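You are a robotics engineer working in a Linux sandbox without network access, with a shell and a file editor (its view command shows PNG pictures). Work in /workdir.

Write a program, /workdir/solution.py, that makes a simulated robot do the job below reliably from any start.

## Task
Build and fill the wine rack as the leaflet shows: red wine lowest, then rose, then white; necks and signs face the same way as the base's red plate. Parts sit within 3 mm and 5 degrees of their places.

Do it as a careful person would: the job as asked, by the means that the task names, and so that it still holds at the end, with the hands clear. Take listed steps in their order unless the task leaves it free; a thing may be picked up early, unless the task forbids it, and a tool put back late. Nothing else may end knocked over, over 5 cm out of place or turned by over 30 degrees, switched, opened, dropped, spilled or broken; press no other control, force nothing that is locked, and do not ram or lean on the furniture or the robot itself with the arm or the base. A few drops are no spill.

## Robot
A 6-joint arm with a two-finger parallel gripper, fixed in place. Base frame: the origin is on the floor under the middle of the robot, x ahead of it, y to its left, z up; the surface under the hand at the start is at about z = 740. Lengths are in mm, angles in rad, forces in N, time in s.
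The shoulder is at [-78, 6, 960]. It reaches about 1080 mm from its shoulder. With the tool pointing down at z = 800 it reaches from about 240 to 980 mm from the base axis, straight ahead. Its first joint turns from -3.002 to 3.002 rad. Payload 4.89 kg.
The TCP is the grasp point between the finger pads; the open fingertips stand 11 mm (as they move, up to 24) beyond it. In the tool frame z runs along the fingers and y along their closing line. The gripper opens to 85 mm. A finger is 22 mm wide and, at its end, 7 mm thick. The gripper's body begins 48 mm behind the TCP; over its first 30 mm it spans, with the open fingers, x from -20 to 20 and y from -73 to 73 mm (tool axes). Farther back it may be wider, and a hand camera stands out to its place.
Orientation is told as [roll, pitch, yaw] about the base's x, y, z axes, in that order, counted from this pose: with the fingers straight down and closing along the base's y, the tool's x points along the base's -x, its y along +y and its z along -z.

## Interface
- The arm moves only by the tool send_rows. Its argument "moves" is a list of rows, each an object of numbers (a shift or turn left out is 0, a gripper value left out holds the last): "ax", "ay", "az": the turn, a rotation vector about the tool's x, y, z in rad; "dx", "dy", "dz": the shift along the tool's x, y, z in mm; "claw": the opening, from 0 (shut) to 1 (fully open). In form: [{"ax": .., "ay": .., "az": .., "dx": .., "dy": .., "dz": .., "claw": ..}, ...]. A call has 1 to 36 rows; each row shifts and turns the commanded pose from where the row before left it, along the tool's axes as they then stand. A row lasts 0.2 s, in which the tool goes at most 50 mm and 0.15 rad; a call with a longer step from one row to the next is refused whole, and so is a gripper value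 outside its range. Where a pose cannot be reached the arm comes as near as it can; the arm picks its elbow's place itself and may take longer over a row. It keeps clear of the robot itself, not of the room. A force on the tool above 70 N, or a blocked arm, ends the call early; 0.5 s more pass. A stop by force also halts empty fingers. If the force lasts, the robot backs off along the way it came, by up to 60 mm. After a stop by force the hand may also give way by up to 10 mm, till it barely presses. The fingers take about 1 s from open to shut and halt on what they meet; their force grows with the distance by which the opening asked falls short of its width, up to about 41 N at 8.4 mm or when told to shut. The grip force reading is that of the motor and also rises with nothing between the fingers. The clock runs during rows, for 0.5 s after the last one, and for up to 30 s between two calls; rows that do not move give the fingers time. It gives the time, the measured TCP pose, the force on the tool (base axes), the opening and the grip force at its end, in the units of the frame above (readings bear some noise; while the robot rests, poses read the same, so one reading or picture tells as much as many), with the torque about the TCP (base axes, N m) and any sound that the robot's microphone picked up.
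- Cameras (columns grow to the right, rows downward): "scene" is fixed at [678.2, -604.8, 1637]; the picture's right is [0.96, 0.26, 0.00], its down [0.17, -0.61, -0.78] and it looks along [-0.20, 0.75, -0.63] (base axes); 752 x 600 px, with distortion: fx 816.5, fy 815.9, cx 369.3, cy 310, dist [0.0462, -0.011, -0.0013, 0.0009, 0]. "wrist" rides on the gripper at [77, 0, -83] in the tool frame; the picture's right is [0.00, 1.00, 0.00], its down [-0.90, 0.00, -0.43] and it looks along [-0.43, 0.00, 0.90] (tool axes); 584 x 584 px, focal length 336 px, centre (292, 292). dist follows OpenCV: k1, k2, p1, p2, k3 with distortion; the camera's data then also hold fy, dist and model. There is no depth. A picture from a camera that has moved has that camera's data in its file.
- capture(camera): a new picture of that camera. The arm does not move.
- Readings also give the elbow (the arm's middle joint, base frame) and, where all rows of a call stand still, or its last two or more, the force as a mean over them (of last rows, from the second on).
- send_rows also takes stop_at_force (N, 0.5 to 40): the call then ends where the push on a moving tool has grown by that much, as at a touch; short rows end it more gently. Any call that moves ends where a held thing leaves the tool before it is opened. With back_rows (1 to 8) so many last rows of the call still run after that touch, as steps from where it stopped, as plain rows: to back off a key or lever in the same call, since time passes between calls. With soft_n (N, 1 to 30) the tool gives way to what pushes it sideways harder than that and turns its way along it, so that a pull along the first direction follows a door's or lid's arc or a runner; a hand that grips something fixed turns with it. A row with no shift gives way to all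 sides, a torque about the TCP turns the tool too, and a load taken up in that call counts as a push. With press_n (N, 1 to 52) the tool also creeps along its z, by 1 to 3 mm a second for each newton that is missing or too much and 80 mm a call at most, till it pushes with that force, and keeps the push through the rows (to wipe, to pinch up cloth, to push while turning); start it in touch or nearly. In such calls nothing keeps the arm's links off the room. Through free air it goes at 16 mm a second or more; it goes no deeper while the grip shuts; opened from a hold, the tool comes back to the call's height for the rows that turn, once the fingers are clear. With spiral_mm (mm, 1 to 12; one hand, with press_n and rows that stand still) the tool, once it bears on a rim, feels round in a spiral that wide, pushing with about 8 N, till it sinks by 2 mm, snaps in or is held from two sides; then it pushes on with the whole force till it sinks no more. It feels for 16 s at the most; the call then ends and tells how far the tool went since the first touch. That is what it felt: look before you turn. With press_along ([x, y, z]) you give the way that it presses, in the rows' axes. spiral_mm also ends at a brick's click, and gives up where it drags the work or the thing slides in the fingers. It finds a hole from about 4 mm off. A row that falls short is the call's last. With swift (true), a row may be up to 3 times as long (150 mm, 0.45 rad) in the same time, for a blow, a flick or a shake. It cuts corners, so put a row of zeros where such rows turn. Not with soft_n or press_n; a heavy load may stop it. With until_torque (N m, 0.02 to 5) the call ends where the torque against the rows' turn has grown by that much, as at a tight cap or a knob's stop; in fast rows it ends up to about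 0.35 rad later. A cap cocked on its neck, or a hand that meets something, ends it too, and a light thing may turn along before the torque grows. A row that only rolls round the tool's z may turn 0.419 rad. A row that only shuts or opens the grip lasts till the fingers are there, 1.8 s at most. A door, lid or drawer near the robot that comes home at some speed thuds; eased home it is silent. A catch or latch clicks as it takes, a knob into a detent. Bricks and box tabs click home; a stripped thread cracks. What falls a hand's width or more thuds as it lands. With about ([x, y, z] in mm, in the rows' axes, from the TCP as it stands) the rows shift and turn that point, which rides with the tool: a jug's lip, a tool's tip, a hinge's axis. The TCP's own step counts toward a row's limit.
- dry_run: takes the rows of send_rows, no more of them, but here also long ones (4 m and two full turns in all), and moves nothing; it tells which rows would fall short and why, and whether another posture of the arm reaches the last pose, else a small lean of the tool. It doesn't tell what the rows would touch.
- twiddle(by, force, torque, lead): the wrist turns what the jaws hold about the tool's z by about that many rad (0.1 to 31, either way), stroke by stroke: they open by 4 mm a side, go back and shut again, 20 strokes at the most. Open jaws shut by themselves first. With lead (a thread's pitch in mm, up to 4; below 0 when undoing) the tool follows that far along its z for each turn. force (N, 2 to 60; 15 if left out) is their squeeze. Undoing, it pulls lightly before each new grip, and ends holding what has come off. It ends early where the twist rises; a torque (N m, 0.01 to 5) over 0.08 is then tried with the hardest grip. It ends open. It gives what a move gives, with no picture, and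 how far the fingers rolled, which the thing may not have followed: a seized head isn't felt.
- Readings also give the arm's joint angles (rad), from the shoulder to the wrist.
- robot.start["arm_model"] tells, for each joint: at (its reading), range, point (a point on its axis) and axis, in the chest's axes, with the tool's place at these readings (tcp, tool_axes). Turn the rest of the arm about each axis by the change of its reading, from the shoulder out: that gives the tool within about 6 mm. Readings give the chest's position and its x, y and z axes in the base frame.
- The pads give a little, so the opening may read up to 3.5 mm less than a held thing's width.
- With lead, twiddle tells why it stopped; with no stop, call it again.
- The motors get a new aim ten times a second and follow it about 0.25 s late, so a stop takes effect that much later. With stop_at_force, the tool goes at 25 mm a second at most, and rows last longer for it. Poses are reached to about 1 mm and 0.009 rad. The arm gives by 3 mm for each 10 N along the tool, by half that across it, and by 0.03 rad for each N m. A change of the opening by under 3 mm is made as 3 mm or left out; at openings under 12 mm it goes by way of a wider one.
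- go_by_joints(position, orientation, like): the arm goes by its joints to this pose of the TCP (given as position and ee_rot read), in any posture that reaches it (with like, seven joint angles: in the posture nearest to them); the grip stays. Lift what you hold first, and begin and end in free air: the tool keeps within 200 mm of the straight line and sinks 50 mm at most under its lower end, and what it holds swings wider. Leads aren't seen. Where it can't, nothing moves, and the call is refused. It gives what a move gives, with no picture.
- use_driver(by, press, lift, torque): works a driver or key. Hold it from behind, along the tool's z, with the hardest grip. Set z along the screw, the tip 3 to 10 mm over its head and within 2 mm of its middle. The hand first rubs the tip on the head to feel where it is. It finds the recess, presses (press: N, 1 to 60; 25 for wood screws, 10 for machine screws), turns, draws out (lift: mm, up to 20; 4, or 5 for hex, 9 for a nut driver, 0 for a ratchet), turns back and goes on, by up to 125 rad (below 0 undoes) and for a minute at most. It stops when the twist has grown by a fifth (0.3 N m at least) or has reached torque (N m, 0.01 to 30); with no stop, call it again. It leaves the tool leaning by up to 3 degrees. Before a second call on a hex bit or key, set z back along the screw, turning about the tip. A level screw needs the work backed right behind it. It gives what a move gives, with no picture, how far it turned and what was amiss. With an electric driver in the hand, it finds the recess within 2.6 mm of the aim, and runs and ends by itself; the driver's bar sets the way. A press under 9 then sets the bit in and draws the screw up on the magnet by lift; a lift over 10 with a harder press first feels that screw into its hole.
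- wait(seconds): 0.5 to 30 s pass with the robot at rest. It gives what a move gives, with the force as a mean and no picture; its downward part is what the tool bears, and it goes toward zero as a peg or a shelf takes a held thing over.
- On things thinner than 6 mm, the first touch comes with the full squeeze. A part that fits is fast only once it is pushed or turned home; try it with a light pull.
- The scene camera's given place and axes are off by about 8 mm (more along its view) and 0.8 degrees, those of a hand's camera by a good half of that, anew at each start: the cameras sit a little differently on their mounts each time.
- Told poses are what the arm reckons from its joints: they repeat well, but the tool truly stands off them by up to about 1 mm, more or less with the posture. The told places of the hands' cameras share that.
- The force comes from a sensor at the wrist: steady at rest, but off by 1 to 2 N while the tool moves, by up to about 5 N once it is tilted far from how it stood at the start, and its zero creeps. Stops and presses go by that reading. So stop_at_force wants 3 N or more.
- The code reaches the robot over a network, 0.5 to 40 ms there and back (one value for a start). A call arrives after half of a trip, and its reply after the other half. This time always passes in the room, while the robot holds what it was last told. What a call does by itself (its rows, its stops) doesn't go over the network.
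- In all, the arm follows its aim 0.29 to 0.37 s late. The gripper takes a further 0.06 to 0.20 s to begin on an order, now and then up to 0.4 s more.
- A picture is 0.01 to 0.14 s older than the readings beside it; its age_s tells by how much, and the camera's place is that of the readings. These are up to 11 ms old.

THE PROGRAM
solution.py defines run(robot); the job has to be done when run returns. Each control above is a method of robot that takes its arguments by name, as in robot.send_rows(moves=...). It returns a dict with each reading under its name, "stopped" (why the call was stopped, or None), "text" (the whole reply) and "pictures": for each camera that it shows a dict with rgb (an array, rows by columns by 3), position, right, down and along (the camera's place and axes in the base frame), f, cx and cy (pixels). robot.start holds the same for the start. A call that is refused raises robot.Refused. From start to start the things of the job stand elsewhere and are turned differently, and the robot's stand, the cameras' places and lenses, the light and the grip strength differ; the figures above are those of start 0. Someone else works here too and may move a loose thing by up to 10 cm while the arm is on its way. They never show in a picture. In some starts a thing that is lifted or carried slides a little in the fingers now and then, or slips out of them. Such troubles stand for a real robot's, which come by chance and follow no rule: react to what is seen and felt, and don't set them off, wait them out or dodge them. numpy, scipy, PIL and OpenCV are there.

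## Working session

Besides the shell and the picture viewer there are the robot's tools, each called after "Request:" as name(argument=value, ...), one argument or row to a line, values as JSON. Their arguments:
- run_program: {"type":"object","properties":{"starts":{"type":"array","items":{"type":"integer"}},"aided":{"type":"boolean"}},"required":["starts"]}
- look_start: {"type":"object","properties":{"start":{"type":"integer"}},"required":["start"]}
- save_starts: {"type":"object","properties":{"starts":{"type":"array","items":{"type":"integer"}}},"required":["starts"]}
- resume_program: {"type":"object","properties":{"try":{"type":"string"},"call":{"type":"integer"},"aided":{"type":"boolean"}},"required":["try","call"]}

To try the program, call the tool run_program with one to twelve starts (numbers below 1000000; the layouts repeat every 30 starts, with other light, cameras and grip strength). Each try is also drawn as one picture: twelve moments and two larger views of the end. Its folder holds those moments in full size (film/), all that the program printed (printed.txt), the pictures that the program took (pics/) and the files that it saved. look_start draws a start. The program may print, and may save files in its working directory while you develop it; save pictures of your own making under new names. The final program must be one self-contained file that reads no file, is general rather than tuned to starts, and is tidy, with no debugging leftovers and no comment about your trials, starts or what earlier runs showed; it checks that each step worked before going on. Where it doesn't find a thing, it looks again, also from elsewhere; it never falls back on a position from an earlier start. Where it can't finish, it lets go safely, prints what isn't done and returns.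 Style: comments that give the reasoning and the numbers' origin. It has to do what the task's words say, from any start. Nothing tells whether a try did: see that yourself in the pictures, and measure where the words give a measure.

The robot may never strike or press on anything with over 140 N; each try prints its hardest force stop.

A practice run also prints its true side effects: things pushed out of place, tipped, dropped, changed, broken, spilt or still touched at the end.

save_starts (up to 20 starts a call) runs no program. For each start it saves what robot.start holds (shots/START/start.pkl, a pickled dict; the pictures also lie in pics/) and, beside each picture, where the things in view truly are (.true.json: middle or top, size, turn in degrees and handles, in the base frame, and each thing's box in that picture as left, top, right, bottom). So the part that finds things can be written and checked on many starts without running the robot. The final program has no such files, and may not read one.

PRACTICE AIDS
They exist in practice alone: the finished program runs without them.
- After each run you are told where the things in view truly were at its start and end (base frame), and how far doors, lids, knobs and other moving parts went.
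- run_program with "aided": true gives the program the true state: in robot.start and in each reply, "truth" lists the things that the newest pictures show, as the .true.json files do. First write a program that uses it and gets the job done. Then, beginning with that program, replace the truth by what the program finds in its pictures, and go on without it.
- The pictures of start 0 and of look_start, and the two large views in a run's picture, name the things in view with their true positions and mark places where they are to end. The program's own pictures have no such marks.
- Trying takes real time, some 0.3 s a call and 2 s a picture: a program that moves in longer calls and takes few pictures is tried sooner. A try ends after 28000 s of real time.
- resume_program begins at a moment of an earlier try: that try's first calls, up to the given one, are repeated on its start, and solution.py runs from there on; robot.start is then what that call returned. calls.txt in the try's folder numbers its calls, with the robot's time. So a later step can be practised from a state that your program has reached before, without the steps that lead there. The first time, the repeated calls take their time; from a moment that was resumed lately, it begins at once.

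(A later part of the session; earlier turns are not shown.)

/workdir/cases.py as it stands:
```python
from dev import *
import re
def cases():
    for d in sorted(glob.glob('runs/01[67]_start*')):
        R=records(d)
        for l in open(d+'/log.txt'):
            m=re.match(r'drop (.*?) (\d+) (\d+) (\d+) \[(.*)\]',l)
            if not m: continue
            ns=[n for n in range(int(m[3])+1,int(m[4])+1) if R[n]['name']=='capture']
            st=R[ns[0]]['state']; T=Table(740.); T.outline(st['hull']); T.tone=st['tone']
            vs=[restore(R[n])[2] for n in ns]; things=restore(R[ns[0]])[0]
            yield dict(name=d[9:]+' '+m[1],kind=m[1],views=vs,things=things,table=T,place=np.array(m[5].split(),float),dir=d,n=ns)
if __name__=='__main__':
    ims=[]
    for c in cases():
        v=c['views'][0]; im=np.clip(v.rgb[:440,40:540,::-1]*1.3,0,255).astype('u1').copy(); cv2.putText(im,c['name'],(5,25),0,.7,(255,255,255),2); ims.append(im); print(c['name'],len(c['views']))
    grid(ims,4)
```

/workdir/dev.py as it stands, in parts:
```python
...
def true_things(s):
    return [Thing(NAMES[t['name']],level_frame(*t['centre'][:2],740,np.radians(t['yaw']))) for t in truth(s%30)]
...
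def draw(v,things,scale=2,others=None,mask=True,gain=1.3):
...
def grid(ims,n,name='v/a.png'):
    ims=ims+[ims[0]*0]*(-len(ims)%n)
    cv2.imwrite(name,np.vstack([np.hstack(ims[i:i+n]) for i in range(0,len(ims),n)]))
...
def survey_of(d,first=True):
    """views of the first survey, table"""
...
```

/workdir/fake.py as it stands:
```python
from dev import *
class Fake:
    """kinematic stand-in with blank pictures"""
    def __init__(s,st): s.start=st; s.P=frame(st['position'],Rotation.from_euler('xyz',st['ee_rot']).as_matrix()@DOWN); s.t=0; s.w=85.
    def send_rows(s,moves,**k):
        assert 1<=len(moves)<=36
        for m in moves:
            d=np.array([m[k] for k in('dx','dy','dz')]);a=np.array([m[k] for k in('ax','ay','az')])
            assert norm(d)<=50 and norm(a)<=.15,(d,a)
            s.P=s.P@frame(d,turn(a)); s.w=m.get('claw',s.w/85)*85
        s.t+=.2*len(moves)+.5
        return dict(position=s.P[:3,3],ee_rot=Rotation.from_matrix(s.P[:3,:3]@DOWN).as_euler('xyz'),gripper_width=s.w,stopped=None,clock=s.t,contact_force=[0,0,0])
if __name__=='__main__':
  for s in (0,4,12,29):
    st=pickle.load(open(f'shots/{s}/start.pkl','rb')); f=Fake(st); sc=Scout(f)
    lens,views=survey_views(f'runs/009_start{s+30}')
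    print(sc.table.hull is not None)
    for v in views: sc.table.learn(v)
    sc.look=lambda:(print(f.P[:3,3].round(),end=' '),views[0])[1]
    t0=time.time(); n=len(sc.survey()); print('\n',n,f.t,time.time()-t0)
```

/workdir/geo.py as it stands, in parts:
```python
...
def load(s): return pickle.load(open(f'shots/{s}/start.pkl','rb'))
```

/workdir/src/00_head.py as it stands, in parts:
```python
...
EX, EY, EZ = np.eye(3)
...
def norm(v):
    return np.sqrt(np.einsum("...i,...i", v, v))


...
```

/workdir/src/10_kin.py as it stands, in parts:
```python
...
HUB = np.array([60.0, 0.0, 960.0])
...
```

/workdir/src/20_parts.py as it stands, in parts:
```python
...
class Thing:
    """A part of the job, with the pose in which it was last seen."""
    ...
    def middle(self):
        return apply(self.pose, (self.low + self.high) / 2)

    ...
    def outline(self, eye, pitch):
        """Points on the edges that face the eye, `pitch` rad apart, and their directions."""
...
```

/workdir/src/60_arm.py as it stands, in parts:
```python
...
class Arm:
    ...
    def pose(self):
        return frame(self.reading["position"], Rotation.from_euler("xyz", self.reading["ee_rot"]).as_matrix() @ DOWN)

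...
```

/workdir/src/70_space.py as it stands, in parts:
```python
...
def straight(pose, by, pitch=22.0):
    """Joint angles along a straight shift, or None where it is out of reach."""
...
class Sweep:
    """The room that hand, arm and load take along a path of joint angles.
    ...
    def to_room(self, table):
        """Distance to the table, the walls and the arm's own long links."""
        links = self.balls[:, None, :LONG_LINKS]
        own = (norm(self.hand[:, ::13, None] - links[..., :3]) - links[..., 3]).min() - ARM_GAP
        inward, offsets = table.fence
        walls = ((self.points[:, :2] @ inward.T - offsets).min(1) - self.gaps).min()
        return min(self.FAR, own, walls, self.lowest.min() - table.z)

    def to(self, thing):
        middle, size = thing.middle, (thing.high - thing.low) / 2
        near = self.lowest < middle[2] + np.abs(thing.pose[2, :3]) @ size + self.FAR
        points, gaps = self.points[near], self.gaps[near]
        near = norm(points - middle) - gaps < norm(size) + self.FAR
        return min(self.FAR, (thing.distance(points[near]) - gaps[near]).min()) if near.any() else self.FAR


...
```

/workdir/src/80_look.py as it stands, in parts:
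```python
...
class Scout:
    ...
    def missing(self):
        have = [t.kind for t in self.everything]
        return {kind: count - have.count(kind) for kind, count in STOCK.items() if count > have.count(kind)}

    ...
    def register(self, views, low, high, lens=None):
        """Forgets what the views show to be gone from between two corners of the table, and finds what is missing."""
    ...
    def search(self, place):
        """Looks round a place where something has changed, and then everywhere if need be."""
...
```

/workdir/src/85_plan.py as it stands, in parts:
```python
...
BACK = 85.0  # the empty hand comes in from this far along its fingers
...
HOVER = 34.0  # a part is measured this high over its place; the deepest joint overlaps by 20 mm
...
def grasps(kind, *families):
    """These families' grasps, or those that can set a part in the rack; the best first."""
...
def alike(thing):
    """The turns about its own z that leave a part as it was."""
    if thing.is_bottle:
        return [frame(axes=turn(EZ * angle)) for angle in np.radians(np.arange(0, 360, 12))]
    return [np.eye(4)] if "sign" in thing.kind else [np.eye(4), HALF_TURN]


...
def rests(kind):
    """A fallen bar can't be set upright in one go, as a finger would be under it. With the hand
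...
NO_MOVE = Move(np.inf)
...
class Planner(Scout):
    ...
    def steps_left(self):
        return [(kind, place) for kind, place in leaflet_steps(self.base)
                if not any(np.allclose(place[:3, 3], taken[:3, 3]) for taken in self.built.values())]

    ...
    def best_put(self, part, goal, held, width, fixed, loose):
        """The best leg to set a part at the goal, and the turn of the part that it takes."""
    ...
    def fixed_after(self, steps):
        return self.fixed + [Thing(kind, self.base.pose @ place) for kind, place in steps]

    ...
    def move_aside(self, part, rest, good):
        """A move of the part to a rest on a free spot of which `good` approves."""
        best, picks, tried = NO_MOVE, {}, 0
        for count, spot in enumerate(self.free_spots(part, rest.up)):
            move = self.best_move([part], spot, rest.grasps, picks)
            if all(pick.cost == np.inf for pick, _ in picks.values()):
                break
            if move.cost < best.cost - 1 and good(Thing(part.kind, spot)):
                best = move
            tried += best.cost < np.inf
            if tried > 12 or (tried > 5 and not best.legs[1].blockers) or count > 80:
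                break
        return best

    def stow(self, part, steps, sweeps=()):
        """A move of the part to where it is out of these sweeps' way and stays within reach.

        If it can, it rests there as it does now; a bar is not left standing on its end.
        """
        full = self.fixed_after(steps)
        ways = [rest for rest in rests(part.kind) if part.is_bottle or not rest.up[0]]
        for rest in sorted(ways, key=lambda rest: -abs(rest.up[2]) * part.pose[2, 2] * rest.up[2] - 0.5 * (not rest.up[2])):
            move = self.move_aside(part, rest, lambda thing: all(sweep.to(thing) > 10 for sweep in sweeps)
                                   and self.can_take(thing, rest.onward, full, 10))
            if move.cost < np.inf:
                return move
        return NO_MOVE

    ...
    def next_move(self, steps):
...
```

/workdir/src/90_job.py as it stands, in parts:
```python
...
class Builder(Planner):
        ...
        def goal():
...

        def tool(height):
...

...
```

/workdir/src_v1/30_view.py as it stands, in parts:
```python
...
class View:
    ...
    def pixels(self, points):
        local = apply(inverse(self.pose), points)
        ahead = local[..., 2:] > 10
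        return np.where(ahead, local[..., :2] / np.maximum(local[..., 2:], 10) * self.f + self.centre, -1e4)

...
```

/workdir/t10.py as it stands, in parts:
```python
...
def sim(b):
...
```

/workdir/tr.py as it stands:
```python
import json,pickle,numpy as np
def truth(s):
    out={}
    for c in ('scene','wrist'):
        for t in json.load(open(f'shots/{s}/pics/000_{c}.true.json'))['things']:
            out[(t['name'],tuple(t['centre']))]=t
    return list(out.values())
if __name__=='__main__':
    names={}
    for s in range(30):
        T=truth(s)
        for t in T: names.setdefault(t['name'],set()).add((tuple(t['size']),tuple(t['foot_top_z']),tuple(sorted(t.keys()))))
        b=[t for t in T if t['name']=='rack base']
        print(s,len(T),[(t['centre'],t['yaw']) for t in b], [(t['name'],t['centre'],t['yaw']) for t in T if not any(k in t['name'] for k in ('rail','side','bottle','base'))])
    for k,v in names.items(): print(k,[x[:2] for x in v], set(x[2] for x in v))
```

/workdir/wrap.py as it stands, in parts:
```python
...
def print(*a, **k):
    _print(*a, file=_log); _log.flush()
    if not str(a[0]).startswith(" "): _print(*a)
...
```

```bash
                    put = self.leg(goal @ chosen.held, LEAVE, grasp.opening, base, leaflet, loose) if chosen else NO_LEG
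                    best = cheapest([best, Move(bias + pick.cost + put.cost, base, chosen, goal, None, (pick, put, slide))])
        return best

    def endangered(self, steps):
        """The later parts that the next step would put out of reach."""
        for part in self.loose:
            if part in self.in_reach and gap(self.in_reach[part], part.pose)[0] < 5:
                continue
            self.in_reach.pop(part, None)
            options = [grasp for rest in rests(part.kind) for grasp in rest.grasps if rest.up[0] or rest.up[2] > 0]
            if part.is_bottle and not part.upright:
                options = grasps(part.kind)
            last = max([k for k, step in enumerate(steps) if step[0] == part.kind], default=0)
            if self.can_take(part, options, self.fixed_after(steps[:last]), 5):
                self.in_reach[part] = part.pose
            elif (part.kind != steps[0][0] and not self.can_take(part, options, self.fixed_after(steps[:1]), 5)
                  and self.can_take(part, options, self.fixed, 0)):
                yield part

    def step_move(self, kind, place):
        """The move that does a step, or the first of several that lead there."""
        goal, parts = self.base.pose @ place, [t for t in self.loose if t.kind == kind]
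        parts = [t for t in parts if over(self.base, [t]) or t.middle[2] > self.table.z + 125] or parts
        faced = [t for t in parts if t.faced]
        move = self.best_move(faced, goal, grasps(kind))._replace(place=place) if faced else NO_MOVE
        return self.detour(parts, goal, move) if move.cost > DETOUR + 2 else move

    def next_move(self, steps):
        """The next move toward the first of these steps, which may be one that only clears the way."""
        move = NO_MOVE if self.built else self.base_move(steps)
        for part in list(self.endangered(steps)):
            move = move if move.cost < np.inf else self.stow(part, steps)
        move = move if move.cost < np.inf else self.step_move(*steps[0])
        sweeps = []
        for _ in range(4):
            blockers = [thing for leg in move.legs for thing in leg.blockers]
            if not blockers:
                return move
            sweeps += [leg.sweep for leg in move.legs]
            move = self.stow(blockers[0], steps, sweeps)
        return NO_MOVE

    def passable(self, move):
        """Whether the arm has ways to the part and, with it, to the goal; shuns the end to which it has none."""
        part, grasp = move.part, move.grasp
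        pick = part.pose @ grasp.pose
        if not self.space.route(self.arm.pose, backed(pick, BACK), grasp.opening):
            self.shunned.append(pick)
            return False
        if part is self.base:
            return True
        put = move.goal @ self.best_put(part, move.goal, grasp.held, grasp.width, self.fixed, self.loose)[1] @ grasp.held
        space, load = Space(self.table, [t for t in self.things if t is not part]), (part, inverse(grasp.held))
        if space.route(shifted(pick, HOVER * EZ), shifted(put, HOVER * EZ), grasp.width, load):
            return True
        self.shunned.append(put if space.exits(shifted(pick, HOVER * EZ), grasp.width, load, 0.0) else pick)
        return False


EOF
cat > src/90_job.py <<'EOF'
# ---------------------------------------------------------------- doing the job

IN_HAND = np.array([3, 0.7, 2, 0.004, 0.04, 0.004])  # a part can slide and turn along the pads, hardly across
PATIENCE = 24  # moves and setbacks allowed for one step of the leaflet
TOUCH, PUSH = 8.0, 20.0  # N: to find the seat, and to get a part down a chamfer on which it sticks


class GiveUp(Exception):
    """The job cannot be finished."""


class Builder(Planner):
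    """Carries out the planner's moves and checks each stage."""

    def __init__(self, robot):
        super().__init__(robot)
        self.move = None  # the move in hand
        self.puts = 0  # how often the held part was tried at its goal

    def holds(self):
        return -4.5 < self.arm.opening - self.move.grasp.width < 2  # the pads give by up to 3.5 mm

    def view_from_above(self, thing, near=None):
        height = max(self.table.z + 380 - thing.middle[2], 260)
        return self.view_of(thing.middle, 70 * unit((HUB - thing.middle) * [1, 1, 0]) + height * EZ, near)

    def pick(self):
        """Looks from above, then from close by, feels its way in and grips the part."""
        part, grasp = self.move.part, self.move.grasp
        views = self.view_from_above(part, joints_for(backed(part.pose @ grasp.pose, BACK)))
        if views:
            self.confirm(part, views)
            self.inspect(views)
        if not self.travel(backed(part.pose @ grasp.pose, BACK), grasp.opening):
            self.shunned.append(part.pose @ grasp.pose)
            raise Setback(f"there is no way to the {part.kind}")
        self.confirm(part, views + [self.look()])
        tool = part.pose @ grasp.pose
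        self.arm.line(backed(tool, BACK - 25))
        met = self.arm.feel(tool)
        if not met:
            self.arm.grip(0)
        print("   gripped", met, self.arm.opening, self.arm.reading["grasp_force"], self.arm.force, np.round(gap(tool, self.arm.pose), 3))  #DEV
        if met or not self.holds():
            self.arm.grip(grasp.opening)
            self.arm.line(backed(tool, BACK), pace=0.3)
            self.shunned.append(tool)
            raise Setback(f"the grip on the {part.kind} failed", part.middle)
        return tool

    def lift(self, tool):
        """Takes up the gripped part. What the hand missed `tool` by stays in the grip, except across the pads."""
        miss = inverse(self.arm.pose) @ tool
        miss = frame(miss[:3, 3] * [1, 0, 1], turn(turn_of(miss[:3, :3]) * EY))
        self.things.remove(self.move.part)
        self.load, self.puts = (self.move.part, miss @ inverse(self.move.grasp.held)), 0
        self.arm.line(shifted(self.arm.pose, HOVER * EZ), pace=0.2)

    def measure_grip(self, view):
        """Fits the held part in a picture; if it has slid far, it is sought first."""
        part, axes = self.load[0], view.tool[:3, :3]
        expected, fits = Thing(part.kind, part.pose), []
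        for ranges in ({}, {0: 14, 2: 12, 4: 0.12}, {0: 24, 2: 18, 4: 0.3}):
            part.pose = expected.pose
            if ranges:
                snap([part], [view], [], ranges, axes)
            refine([[part]], [view], [], IN_HAND, axes, widths=(4, 2.5, 1.5, 1))
            fits.append((support(part, [view], [])[0] - 0.05 * len(fits), part.pose))
            if fits[-1][0] > needed_support(part) + 0.25:
                break
        share, part.pose = max(fits, key=lambda fit: fit[0])
        print("   in hand", [round(f[0], 2) for f in fits], np.round(axes.T @ (part.middle - expected.middle), 2), np.round(axes.T @ turn_of(part.pose[:3, :3] @ expected.pose[:3, :3].T), 3))  #DEV
        if not self.holds() or share < needed_support(part) - 0.1:
            raise Setback(f"the {part.kind} is not in the fingers as it was")
        self.load = (part, inverse(view.tool) @ part.pose)

    def sight(self):
        """One picture measures both the held part and the rack, so the arm's and the camera's errors cancel."""
        view = self.look()
        self.measure_grip(view)
        if self.move.place is not None and self.support(self.rack, [view])[1] > 40:
            self.confirm(self.base, [view])
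        return view

    def put(self):
        """Sets the held part down at the move's goal, which for a place in the rack follows the base."""
        part, place, width = self.load[0], self.move.place, self.move.grasp.width
        self.puts += 1

        def goal():
            return self.move.goal if place is None else self.base.pose @ place

        def tool(height):
            return shifted(goal() @ spin @ inverse(self.load[1]), height * EZ)

        leg, spin = self.best_put(part, goal(), inverse(self.load[1]), width, self.fixed, self.loose)
        if spin is None or leg.blockers:
            raise Setback(f"there is no room to set the {part.kind} down")
        for way in self.space.exits(tool(HOVER), width, self.load, BOTTLE_LENGTH)[:1]:
            if self.travel(arm_points(way[-1])[0]):
                self.inspect([self.sight()])
        if not self.travel(tool(HOVER)):
            self.shunned.append(tool(0))
            raise Setback(f"there is no way to set the {part.kind} down")
        for _ in range(3):
            self.sight()
            print("   off", np.round(tool(HOVER)[:3, 3] - self.arm.pose[:3, 3], 2), round(gap(tool(HOVER), self.arm.pose)[1], 4))  #DEV
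            self.arm.line(tool(26), pace=0.2)
            self.arm.feel(tool(-4), 2.0, TOUCH)
            print("   down", np.round(self.arm.pose[:3, 3] - tool(0)[:3, 3], 2), self.arm.force)  #DEV
            if place is not None and not part.is_bottle and self.arm.pose[2, 3] > tool(2.5)[2, 3]:
                self.arm.feel(tool(-8), 2.0, PUSH)
                print("   pushed", np.round(self.arm.pose[:3, 3] - tool(0)[:3, 3], 2), self.arm.force)  #DEV
            if self.arm.pose[2, 3] < tool(3.2)[2, 3]:
                break
            self.arm.line(tool(HOVER), pace=0.2)
        else:
            raise Setback(f"the {part.kind} does not go home", goal()[:3, 3])
        part.pose, part.level = goal() @ spin, place is None
        if place is not None:
            self.built[part] = place
        self.let_go()
        views = self.view_of(part.middle, 260 * EZ) if place is not None else self.view_from_above(part)
        self.confirm(part if place is None else self.base, views or [self.look()])
        if place is not None:
            self.audit(views or [self.look()], part)

    def let_go(self):
        self.arm.grip(release_opening(self.move.grasp.width))
        self.things.append(self.load[0])
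        self.load = None
        self.arm.line(backed(self.arm.pose, LEAVE), pace=0.3)

    def put_back(self):
        """Lowers the held part by feel onto a free spot, or else where it is; returns the place."""
        part, width = self.load[0], self.move.grasp.width
        ups = [rest.up for rest in sorted(rests(part.kind), key=lambda rest: abs(rest.up[0]))]  # on end last
        for spot in (spot for up in ups for spot in self.free_spots(part, up)[:40]):
            leg, spin = self.best_put(part, spot, inverse(self.load[1]), width, self.fixed, self.loose)
            if spin is not None and not leg.blockers:
                if self.travel(shifted(spot @ spin @ inverse(self.load[1]), 70 * EZ)):
                    break
        while not self.arm.feel(shifted(self.arm.pose, -100 * EZ)) and self.arm.pose[2, 3] > self.table.z + 30:
            pass
        part.pose, part.level = self.arm.pose @ self.load[1], False
        square(part, self.table)
        self.let_go()
        return part.middle

    def drag(self):
        """Slides the base over the table by its cleat."""
        self.arm.line(shifted(self.arm.pose, self.move.goal[:3, 3] - self.base.pose[:3, 3]), pace=0.15)
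        self.base.pose = self.move.goal
        self.arm.grip(self.move.grasp.opening)
        self.arm.line(backed(self.arm.pose, LEAVE), pace=0.3)
        self.confirm(self.base, self.view_from_above(self.base) or [self.look()])

    def advance(self):
        """Makes one move toward the leaflet's next step."""
        if self.base is None:
            self.take_stock()
        if self.base is None:
            raise GiveUp("the base was not found")
        self.ensure_faced(self.base)
        steps = self.steps_left()
        kind = steps[0][0]
        if not any(t.kind == kind for t in self.loose):
            self.take_stock()
        for thing in [t for t in self.loose if t.kind == kind and abs(t.pose[2, 1]) < 0.3]:
            self.ensure_faced(thing)
        for _ in range(12):
            if any(t.kind == kind for t in self.loose):
                self.move = self.next_move(steps)
            else:  # it may be hidden under another
                self.move = cheapest(self.stow(t, steps) for t in self.loose if not t.level)
            if self.move.cost == np.inf or self.passable(self.move):
                break
        if self.move.cost == np.inf:
            raise GiveUp(f"no {kind} can be brought to its place")
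        print(" ==", len(self.built), self.move.part.kind, self.move.place is not None, "t", round(self.arm.reading["clock"]), "cost", round(self.move.cost, 2), round(self.move.grasp.cost, 2), self.move.goal[2, :3].round())  #DEV
        tool = self.pick()
        if self.move.part is self.base:
            self.drag()
        else:
            self.lift(tool)
            self.put()

    def recover(self, setback):
        """Finds out what is in the hand and what has changed on the table."""
        place = setback.place
        if self.load:
            self.arm.grip(0)
            if self.arm.opening < 8:  # half of the thinnest part
                print(f"The {self.load[0].kind} has slipped out.")
                place, self.load = self.arm.pose[:3, 3], None
                self.arm.robot.wait(seconds=3)  # for it to stop rolling
        elif self.arm.reading["grasp_force"] > 10 and self.arm.opening > 8:  # stopped while dragging the base
            self.arm.grip(release_opening(self.arm.opening))
        if place is not None:
            self.search(place)

    def build(self):
        setback, most, tries = None, -1, 0
        while not self.base or self.steps_left() or setback:
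            most, tries = (len(self.built), 0) if len(self.built) > most else (most, tries + 1)
            if tries > PATIENCE:
                raise GiveUp("too many tries have failed")
            try:
                if setback:
                    self.recover(setback)
                elif not self.load:
                    self.advance()
                elif self.puts < 2 and self.holds():
                    self.put()
                else:
                    self.search(self.put_back())
                setback = None
            except Setback as new:
                print(f"Setback: {new}.")
                print("   at", len(self.built), self.arm.pose[:3, 3].round(), self.arm.opening)  #DEV
                setback = new

    def withdraw(self):
        """Puts down what is held, and takes the hand up into free air."""
        if self.load:
            self.put_back()
        for way in self.space.exits(self.arm.pose, self.arm.opening, None, UNSEEN)[:1]:
            self.travel(arm_points(way[-1])[0])


def run(robot):
    builder = Builder(robot)
    try:
        builder.build()
        print("The rack is built and filled.")
    except (GiveUp, robot.Refused) as reason:
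        left = [kind for kind, _ in builder.steps_left()] if builder.base else ["everything"]
        print(f"Stopped, as {reason}. Not done: {', '.join(left)}.")
    try:
        builder.withdraw()
    except Setback as setback:
        print(f"The hand may not be clear: {setback}.")
EOF
cat > t10.py <<'EOF'
from fake import *
def setup(s):
    st=pickle.load(open(f'shots/{s%30}/start.pkl','rb')); b=Planner(Fake(st))
    T,hull,off=pickle.load(open(f'lay/{s}.pkl','rb')); b.things+=[Thing(k,p) for k,p in T]; b.table.outline(hull)
    tb=[t for t in true_things(s) if t.kind=='base'][0]; b.base.pose=tb.pose
    return b
def ab(k): return ''.join(w[0] for w in k.split()) if k!='rose wine' else 'pw'
def sim(b):
    t0=time.time(); out=[]; here=shifted(b.arm.pose,[0,0,1160-b.arm.pose[2,3]]); n=0; worst=0; gone=[]
    while True:
        b.arm.reading=dict(position=here[:3,3],ee_rot=Rotation.from_matrix(here[:3,:3]@DOWN).as_euler('xyz'),gripper_width=30)
        steps=b.steps_left()
        if not steps: break
        if not any(t.kind==steps[0][0] for t in b.loose): t=Thing(steps[0][0],b.base.pose@steps[0][1]); b.things.append(t); b.built[t]=steps[0][1]; out.append('-'); continue
        tag=''; t1=time.time()
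        for _ in range(12):
            m=b.next_move(steps)
            if m.cost==np.inf or b.passable(m): break
            tag+='!'
        n+=1; worst=max(worst,time.time()-t1)
        if m.cost==np.inf or n>8:
            out.append(ab(steps[0][0])+'FAIL'+tag); part=[t for t in b.loose if t.kind==steps[0][0]][-1]; part.pose=b.base.pose@steps[0][1]; b.built[part]=steps[0][1]; n=0; continue
        part,g=m.part,m.grasp
        leg,sp=b.best_put(part,m.goal,g.held,g.width,b.fixed,b.loose)
        if part is b.base: sp=np.eye(4); tag+=f'({gap(part.pose,m.goal)[0]:.0f})'
        if g is None: part.pose=m.goal; part.level=True; out.append(f'[{ab(part.kind)}>{m.cost:.0f}]'); continue
        here=backed(m.goal@sp@g.held,LEAVE); part.pose=m.goal@sp; part.level=True; part.faced=True
        if m.place is not None: b.built[part]=m.place; n=0; out.append(f'{ab(part.kind)}{m.cost:.0f}{tag}')
        else: out.append(f'[{ab(part.kind)}{"" if part.upright else "_" if part.is_bottle else "xyv"[np.abs(part.pose[2,:3]).argmax()]}{m.cost:.0f}{tag}]')
    return ' '.join(out)+f' {time.time()-t0:.0f}s/{worst:.0f}'
if __name__=='__main__':
  for s in map(int,sys.argv[1:]):
    b=setup(s); print(s,round(norm(b.base.middle[:2]-HUB[:2])),sim(b),flush=True)
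EOF
sh mk.sh; python - <<'EOF'
from dev import *
for k in ['oak rail','side board','red sign','black sign','red wine']:
    t=Thing(k,np.eye(4)); print(k,[ (r.moves,len(r.grasps),len(r.onward)) for r in rests(k)], len(list((body_grasps if t.is_bottle else top_grasps)(t))), len(grasps(k)))
print(len(grasps('base',cleat_grasps)))
EOF
(OMP_NUM_THREADS=1 python t10.py 30 34 42 46 54 64 89 > v/o1.txt 2>&1 &  OMP_NUM_THREADS=1 python t10.py 31 40 43 49 59 72 > v/o2.txt 2>&1; wait); cat v/o1.txt v/o2.txt
```

```text
oak rail [(1, 76, 5), (2, 248, 2), (3, 172, 30), (3, 76, 2)] 76 76
side board [(1, 114, 11), (2, 288, 6), (3, 174, 48), (3, 114, 6)] 114 114
red sign [(1, 228, 16), (2, 708, 8), (2, 708, 8), (3, 480, 100), (3, 480, 100), (3, 228, 8)] 114 228
black sign [(1, 228, 16), (2, 696, 8), (2, 696, 8), (3, 468, 96), (3, 468, 96), (3, 228, 8)] 114 228
red wine [(1, 16, 8), (2, 4, 12)] 16 16
18
30 597 or2 dr2 rw3 rw6 sb2 sb2 or2 dr4 pw3 pw4 sb3 sb4 or3 dr2 ww3 ww4 sb3 sb2 bs2 rs3 9s/1
34 695 or3 dr2 rw10 [rw_14!] rw2 sb2 sb2 or2 dr3 pw9 pw9 sb2 sb2 [dr9] [bs10] or2 dr2 [rs0] ww9 [ww_13] ww0 sb3 sb2 bs3 rs2 74s/10
42 725 or2 dr2 rw9 [rw_14] rw4 sb2 sb2 or7 dr2 pw9 [pw_13] pw0 sb3 sb4 or2 dr2 ww9 - sb2 sb2 bs16 rs2 14s/2
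46 652 or2 dr2 rw3 rw4 sb2 sb2 or4 dr3 pw3 pw4 sb2 sb3 or2 dr2 ww3 ww4 sb5 [rs10] [bs9] sb2 bs2 rs4 65s/7
54 784 [b0(25)] or2 dr2 rw3! rw4 sb2 sb3 or2 dr2 pw9 [ww2] pw4 sb2 sb4 or2 dr2 ww3 - sb9 sb2 bs4 rs4 11s/2
64 695 or3 dr2 rw10! [rw_14] rw2 sb2 sb2 or2 dr3 pw9 pw8 sb2 sb2 [bs10] [dr7] or2 dr2 [rs0] ww9 [ww_13] ww2 sb3 sb2 bs2 rs2 72s/9
89 884 [rs3] [b3(150)] or2 dr2 rw3 rw6 sb2 sb2 or2 dr3 pw3 pw4 sb2 sb2 or3 dr2 ww4 ww4 sb3 sb2 bs2 rs3 6s/1
31 524 or2 dr2 rw3 rw4 sb2 sb3 or2 dr2 pw3 pw4 sb3 sb2 [dr7] or12 dr2 ww3 ww4 sb3 sb2 bs2 rs2 12s/3
40 732 or2 dr2 rw3 rw6 sb2 sb3 or2 dr2 pw3 pw4! sb4 sb2 or2 [bs2] dr2 ww3 ww4! sb4 sb2 bs2 rs10 10s/1
43 662 or2 dr6 rw9 rw6 sb2 sb2 or2 dr3 pw9 pw6 sb2 sb2 or2 dr9 ww9! ww6 [rs3] sb2 sb2 bs2 rs2 43s/6
49 571 or2 dr2 rw9 rw8 sb2 sb2 or3 dr2 pw9 pw5 sb2 sb2 or4 dr2 ww9 ww5 sb2 sb2 bs2 rs3 10s/2
59 884 [rs2] [b3(150)] or2 dr2 rw3 rw5 sb2 sb2 or2 dr3 pw3 pw4 sb2 sb2 or3 dr2 ww4 ww4 sb3 sb2 bs2 rs2 9s/1
72 725 or2 dr2 rw9 [rw_14] rw4 sb2 sb2 or7 dr2 pw9 [pw_13] pw0 sb3 sb5 or2 dr2 ww9 [ww_13] ww0 sb2 sb2 bs16 rs2 17s/2
```

```bash
cd /workdir && cat > ed.py <<'EOF'
def sub(f,a,b,n=1):
    f='/workdir/src/'+[x for x in __import__('os').listdir('/workdir/src') if x.startswith(f)][0]
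    s=open(f).read(); assert s.count(a)>=1,(f,a); assert n==0 or s.count(a)==n,(f,a,s.count(a)); open(f,'w').write(s.replace(a,b))
def cut(f,a,b,new):
    f='/workdir/src/'+[x for x in __import__('os').listdir('/workdir/src') if x.startswith(f)][0]
    s=open(f).read(); i=s.index(a); j=s.index(b,i) if b else len(s); open(f,'w').write(s[:i]+new+s[j:])
EOF
python - <<'EOF'
from ed import *
sub('85','''        """A move of the part to where it is out of these sweeps' way and stays within reach.

        If it can, it rests there as it does now; a bar is not left standing on its end.
        """
        full = self.fixed_after(steps)
        ways = [rest for rest in rests(part.kind) if part.is_bottle or not rest.up[0]]
        for rest in sorted(ways, key=lambda rest: -abs(rest.up[2]) * part.pose[2, 2] * rest.up[2] - 0.5 * (not rest.up[2])):
''','''        """A move of the part to where it is out of these sweeps' way and stays within reach.

        It stands upright there if it can; a bar is not left on its end.
        """
        full = self.fixed_after(steps)
        ways = rests(part.kind)[::-1] if part.is_bottle else [rest for rest in rests(part.kind) if not rest.up[0]]
        for rest in ways:
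''')
sub('85','''        best, picks, tried = NO_MOVE, {}, 0
        for count, spot''','''        best, picks, tried = NO_MOVE, {}, 0
        if part.is_bottle and rest.up[2] and not part.upright:  # it would swing round in a grip on its cap
            return NO_MOVE
        for count, spot''')
EOF
cat > h2.py <<'EOF'
from cases import *
import t10,builtins
from fake import Fake
import dev
P=dev.Planner
def planner(c):
    st=pickle.load(open('shots/0/start.pkl','rb')); b=P(Fake(st)); b.table.outline(c['table'].hull); b.table.tone=c['table'].tone; b.things+=c['things']; return b
if __name__=='__main__':
  import io,contextlib,os
  for i,c in enumerate(cases()):
    if i%2!=int(sys.argv[1]) or (len(sys.argv)>2 and not re.search(sys.argv[2],c['name'])): continue
    b=planner(c); f=f'lay/case{i}.pkl'
    if not os.path.exists(f):
        o=io.StringIO(); t0=time.time()
        with contextlib.redirect_stdout(o): b.register(c['views'],c['place'][:2]-300,c['place'][:2]+300)
        print(c['name'],b.missing(),f'{time.time()-t0:.0f}s',[l.strip() for l in o.getvalue().splitlines() if 'found' in l])
        pickle.dump([(t.kind,t.pose,t.level,t.faced) for t in b.things],open(f,'wb'))
    else:
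        b.things.clear()
        for k,p,l,fa in pickle.load(open(f,'rb')): t=Thing(k,p); t.level=l; t.faced=fa; b.things.append(t)
    for t in b.things: t.faced=t.faced or abs(t.pose[2,1])<.3
    print(i,c['name'],t10.sim(b),flush=True)
EOF
rm -f lay/case*; (OMP_NUM_THREADS=1 python h2.py 0 > v/o1.txt 2>&1 &  OMP_NUM_THREADS=1 python h2.py 1 > v/o2.txt 2>&1; wait); cat v/o1.txt v/o2.txt
```

```text
start11 side board {} 2s ['found side board [547. 138. 773.] [0. 0. 1.] True']
0 start11 side board or3 dr4 rw4 rw5 sb2 sb2 or4 dr5 pw3 pw4 sb2 sb3 or2 dr2 ww3 ww4 sb4 sb2 bs2 rs5 7s/1
start11 rose wine {'dark rail': 1} 11s ['found side board [548. 138. 773.] [0. 0. 1.] True', 'found rose wine [627. 533. 766.] [ 0.3   0.95 -0.  ] True']
2 start11 rose wine [pw_2] [pw_0] [pw_0] [pw_0] [pw_0] [pw_0] [pw_0] [pw_0] orFAIL [pw_0] [pw_0] [pw_0] [pw_0] [pw_0] [pw_0] [pw_0] [pw_0] drFAIL [pw_0] [pw_0] [pw_0] [pw_0] [pw_0] [pw_0] [pw_0] [pw_0] rwFAIL [pw_0] [pw_0] [pw_0] [pw_0] [pw_0] [pw_0] [pw_0] [pw_0] rwFAIL [pw_0] [pw_0] [pw_0] [pw_0] [pw_0] [pw_0] [pw_0] [pw_0] sbFAIL [pw_0] [pw_0] [pw_0] [pw_0] [pw_0] [pw_0] [pw_0] [pw_0] sbFAIL [pw_0] [pw_0] [pw_0] [pw_0] [pw_0] [pw_0] [pw_0] [pw_0] orFAIL [pw_0] [pw_0] [pw_0] [pw_0] [pw_0] [pw_0] [pw_0] [pw_0] drFAIL pw0 pw4 sb2 sb2 or2 - ww3 ww4 sb2 sb3 bs2 rs5 47s/1
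start17 dark rail {'side board': 1} 5s ['found dark rail [212. 709. 748.] [0. 1. 0.] True']
4 start17 dark rail or2 dr4 rw4 rw4 sb2 sb2 or3 dr3 pw3 pw4 sb3 sb6 or2 [drx22] dr5 ww3 ww4 sb2 - bs3 rs8 8s/2
start2 side board {} 2s ['found side board [525. 233. 773.] [0. 0. 1.] True']
6 start2 side board or2 dr2 rw3 rw4 sb2 sb2 or2 dr4 pw3 pw4 sb2 sb3 or7 dr2 ww3 ww4 sb4 sb2 bs2 rs3 6s/1
start2 rose wine {'black sign': 1} 10s ['found side board [525. 232. 773.] [0. 0. 1.] True', 'found rose wine [698. 573. 766.] [-1.  0. -0.] True']
8 start2 rose wine or2 dr2 rw3 rw4 sb2 sb2 or2 dr4 pw2 pw4 sb2 sb3 or7 dr2 ww3 ww4 sb4 sb2 - rs3 5s/0
start5 black sign {'side board': 1} 5s ['found black sign [256. 801. 776.] [0. 0. 1.] True']
10 start5 black sign or2 dr2 rw3 rw4 sb2 sb2 or4 dr2 pw3 pw4 sb2 sb3 or2 dr4 ww3 ww3 sb2 - bs2 rs3 6s/1
start6 red wine {} 6s ['found side board [670. 291. 773.] [0. 0. 1.] True', 'found red wine [734. 477. 766.] [ 0.92 -0.4   0.  ] True']
12 start6 red wine [rw_3] or2 dr2 rw2 rw4 sb2 sb2 or5 dr2 pw3! pwFAIL sb2 sb2 or7 dr2 ww3 ww4 sb7 sb2 bs8 rs3 7s/1
start9 red sign {} 5s ['found red sign [562. 613. 748.] [ 0. -1.  0.] True', 'found side board [466. 214. 759.] [ 0.02 -0.97  0.26] False']
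14 start9 red sign or2 dr3 rw3 rw12 [sby35] sb2 sb2 or2 dr3 pw3 pw4 sb3 sb2 or2 dr2 ww3 ww4 sb2 [sbx21] sb7 bs2 [rsx23] rs5 20s/6
start11 dark rail {'side board': 1} 5s ['found dark rail [216. 739. 748.] [ 0. -1.  0.] True']
1 start11 dark rail or3 dr5 rw4 rw5 sb2 sb2 or4 dr2 pw3 pw4 sb2 sb3 or2 [drx24] dr5 ww3 ww4 sb2 - bs2 rs5 8s/1
start17 side board {} 4s ['found side board [445. 205. 748.] [0. 1. 0.] True', 'found side board [516. 209. 773.] [0. 0. 1.] True']
3 start17 side board or2 dr2 rw4 rw4 sb2 sb3 or3 dr3 pw3 pw4 sb3 sb6 or2 dr2 ww3 ww4 sb2 [sbx22!] sb5 bs3 rs10 11s/4
start17 white wine {'dark rail': 1, 'side board': 1} 9s ['found white wine [954.  95. 766.] [-0.99 -0.14  0.  ] True']
5 start17 white wine or2 dr3 rw4 rw4 sb2 sb2 or3 dr2 pw3 pw4 sb3 sb6 or2 - ww3 wwFAIL sb2 - bs3 rs8 8s/1
start2 black sign {'side board': 1} 5s ['found black sign [323. 738. 776.] [0. 0. 1.] True']
7 start2 black sign or2 dr2 rw3 rw4 sb2 sb2 or2 dr4 pw3 pw4 sb3 sb4 or7 dr2 ww3 ww4 sb2 - bs2 rs3 6s/1
start5 side board {} 2s ['found side board [497. 288. 748.] [0. 1. 0.] True']
9 start5 side board or2 dr2 rw3 rw4 sb2 sb2 or4 dr2 pw3 pw4 sb2 sb3 or2 dr4 ww3 ww3 sb2 [sbx24] sb6 bs2 rs3 8s/2
start6 side board {} 2s ['found side board [671. 291. 773.] [0. 0. 1.] True']
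11 start6 side board or2 dr2 rw3 rw4 sb2 sb2 or5 dr2 pw3! pwFAIL sb2 sb2 or7 dr2 ww3 ww4 sb7 sb2 bs8 rs3 6s/1
start9 side board {} 2s ['found side board [465. 213. 758.] [-0.02  0.96  0.27] False']
13 start9 side board or2 dr3 rw3 rw12 [sby35] sb2 sb2 or2 dr3 pw3 pw4 sb3 sb2 or2 dr2 ww3 ww4 sb2 [sbx21] sb6 bs2 rs4 16s/6
start8 dark rail {} 5s ['found dark rail [138. 677. 756.] [-0.    0.92  0.4 ] False', 'found dark rail [ 54. 639. 748.] [0. 1. 0.] True', 'found dark rail [121. 637. 748.] [0. 1. 0.] True']
15 start8 dark rail or0 [drx28] [dr21!!] dr2 rw4 rw6 sb2 sb3 or6 [drx24] [dr20!!!!!!!!!!!!] dr2 pw3 pw5 sb5 sb5 or2 [drx27] dr6 ww3 ww4 sb2 sb5 bs2 rs2 46s/16
```

```bash
cd /workdir
cat > h3.py <<'EOF'
from h2 import *
def load(i):
    c=[c for k,c in zip(range(i+1),cases())][-1]; b=planner(c); b.things.clear()
    for k,p,l,fa in pickle.load(open(f'lay/case{i}.pkl','rb')): t=Thing(k,p); t.level=l; t.faced=True; b.things.append(t)
    return b
def why(b,tool,back,opening,part):
    if tool[2,2]>.02: return 'up'
    al=straight(tool,-back*tool[:3,2]); up=al and straight(tool,HOVER*EZ)
    if not up: return 'reach'
    path=al+up[1:]; s=Sweep(path,opening); inward,off=b.table.fence
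    walls=((s.points[:,:2]@inward.T-off).min(1)-s.gaps).min()
    return f'room {s.to_room(b.table):.1f} wall {walls:.0f} low {s.lowest.min()-740:.1f} strain {max(map(strain,path)):.1f} '+' '.join(f'{t.kind}:{s.to(t):.0f}' for t in b.things if t is not part and s.to(t)<3)
def picks(b,t,opts):
    for g in opts:
        r=[(why(b,t.pose@sp@g.pose,BACK,g.opening,t),abs((t.pose@sp@g.pose)[2,1])) for sp in alike(t)]
        r=[x for x in r if x[0] not in('up','reach')]
        print(round(g.cost,1),len(r),[x[0] for x in sorted(r,key=lambda x:x[1])[:2]])
if __name__=='__main__':
    b=load(5); t=[t for t in b.loose if t.is_bottle and not t.upright][0]; print(t.middle,t.pose[:3,2]); picks(b,t,grasps(t.kind)[:8])
    b=load(11)
    for t in b.loose:
        if t.kind=='rose wine': print(t.middle); picks(b,t,grasps(t.kind)[:8]); picks(b,t,grasps(t.kind,cap_grasps))
    b=load(2); steps=b.steps_left(); m=b.next_move(steps); t=m.part; print(t.middle, m.goal[:3,3]); picks(b,t,grasps(t.kind)[:3]); t.pose=m.goal@b.best_put(t,m.goal,m.grasp.held,52,b.fixed,b.loose)[1]; picks(b,t,grasps(t.kind)[:3])
EOF
python h3.py
```

```text
[953.906  94.838 766.   ] [ 0.994 -0.113  0.   ]
0 7 ['room -60.5 wall -60 low 9.4 strain 0.0 ', 'room -36.1 wall -36 low 6.1 strain 0.1 ']
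0 3 ['room -156.6 wall -157 low -13.6 strain inf ', 'room -189.5 wall -190 low -18.4 strain 1.3 ']
0.2 0 []
0.4 0 []
0.5 2 ['room -17.2 wall 5 low -17.2 strain inf red wine:-22', 'room -21.3 wall 9 low -21.3 strain 2.1 white wine:-9 red wine:-16']
1 4 ['room -42.6 wall -43 low -10.5 strain inf ', 'room -54.5 wall -55 low -16.5 strain 2.2 ']
1.2 0 []
2 0 []
[1029.059  495.426  834.   ]
0 0 []
0 0 []
0.2 0 []
0.4 0 []
0.5 0 []
1 0 []
1.2 0 []
2 0 []
0.0 0 []
0.8 0 []
1.6 0 []
2.4 0 []
[851.048  22.006 834.   ]
0 7 ['room -97.0 wall 133 low -97.0 strain 0.5 side board:-25 side board:-58 side board:-52 side board:-40 side board:-36 side board:-53', 'room -97.0 wall -40 low -97.0 strain inf side board:2']
0 1 ['room -259.1 wall -259 low 18.0 strain inf ']
0.2 10 ['room -210.8 wall -211 low 5.5 strain 2.0 ', 'room -14.1 wall 121 low -14.1 strain 2.5 side board:-12 side board:-54 side board:-44 side board:-31 side board:-30 side board:-56']
0.4 17 ['room 25.0 wall 102 low 37.4 strain 0.4 side board:-10 white wine:-29', 'room -167.1 wall -167 low 37.4 strain 0.0 ']
0.5 0 []
1 0 []
1.2 17 ['room 25.0 wall 100 low 64.9 strain 0.0 side board:-0 white wine:-14', 'room -140.9 wall -141 low 64.9 strain 0.0 ']
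2 19 ['room 25.0 wall 98 low 82.2 strain 0.0 white wine:-4', 'room -117.3 wall -117 low 82.2 strain 0.0 ']
0.0 29 ['room 25.0 wall 36 low 155.4 strain 0.0 ', 'room 25.0 wall 36 low 155.4 strain 0.0 ']
0.8 25 ['room 25.0 wall 79 low 152.9 strain 0.0 ', 'room -20.2 wall -20 low 152.9 strain 0.0 ']
1.6 19 ['room 25.0 wall 102 low 151.1 strain 0.0 ', 'room -73.2 wall -73 low 151.1 strain 0.0 ']
2.4 17 ['room 25.0 wall 108 low 150.3 strain 0.0 ', 'room -121.6 wall -122 low 150.3 strain 0.0 ']
[627.387 532.722 766.   ] [879.964 248.441 766.   ]
0 10 ['room 12.2 wall 247 low 12.2 strain 0.0 ', 'room 3.5 wall 206 low 3.5 strain 0.0 white wine:-14']
0 10 ['room 12.2 wall 247 low 12.2 strain 0.0 ', 'room 3.5 wall 206 low 3.5 strain 0.0 white wine:-14']
0.2 9 ['room 9.9 wall 225 low 9.9 strain 0.0 ', 'room 1.2 wall 166 low 1.2 strain 0.0 white wine:-14']
0 8 ['room 12.4 wall 104 low 12.4 strain 0.0 ', 'room 3.3 wall 137 low 3.3 strain 0.0 ']
0 8 ['room 12.4 wall 104 low 12.4 strain 0.0 ', 'room 3.3 wall 137 low 3.3 strain 0.0 ']
0.2 7 ['room 1.1 wall 169 low 1.1 strain 0.0 ', 'room -7.0 wall 197 low -7.0 strain 0.0 red wine:-19 rose wine:-9 red wine:-28']
```

```bash
cd /workdir && python - <<'EOF'
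from h3 import *
for s in range(30):
    T=[t for t in true_things(s) if t.is_bottle]
    print(s,len(T),sorted([round(norm(t.middle[:2]-HUB[:2])) for t in T])[::-1][:2],end=' | ')
print()
print([(t.kind,t.middle.round()) for t in true_things(6) if t.is_bottle])
b=load(11); print([(t.kind,t.middle.round()) for t in b.things if t.is_bottle])
c=[c for k,c in zip(range(12),cases())][-1]
T,vs,th=survey_of('runs/016_start6'); t=[t for t in th if t.kind=='rose wine' and t.middle[0]>1000][0]
vs=sorted(vs,key=lambda v:norm(v.pixels(t.middle)-[292,220]))[:3]
grid([draw(v,th,1) for v in vs],3)
EOF
```

```text
0 5 [707, 614] | 1 5 [781, 702] | 2 5 [797, 788] | 3 5 [981, 931] | 4 5 [933, 838] | 5 5 [818, 736] | 6 5 [1087, 934] | 7 5 [930, 817] | 8 5 [860, 698] | 9 5 [781, 777] | 10 5 [921, 898] | 11 5 [794, 777] | 12 5 [924, 900] | 13 5 [794, 767] | 14 5 [893, 867] | 15 5 [896, 813] | 16 5 [796, 718] | 17 5 [887, 788] | 18 5 [1026, 920] | 19 5 [910, 887] | 20 5 [925, 857] | 21 5 [969, 937] | 22 5 [884, 786] | 23 5 [982, 945] | 24 5 [1038, 957] | 25 5 [850, 822] | 26 5 [896, 841] | 27 5 [886, 786] | 28 5 [955, 933] | 29 5 [937, 795] | 
[('red wine', array([840., 392., 834.])), ('red wine', array([782., 592., 834.])), ('rose wine', array([851.,  23., 834.])), ('rose wine', array([1028.,  495.,  834.])), ('white wine', array([902., 212., 834.]))]
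[('white wine', array([903., 211., 834.])), ('red wine', array([840., 392., 834.])), ('red wine', array([782., 591., 834.])), ('white wine', array([977., 291., 834.])), ('rose wine', array([1029.,  495.,  834.])), ('rose wine', array([851.,  22., 834.]))]
```

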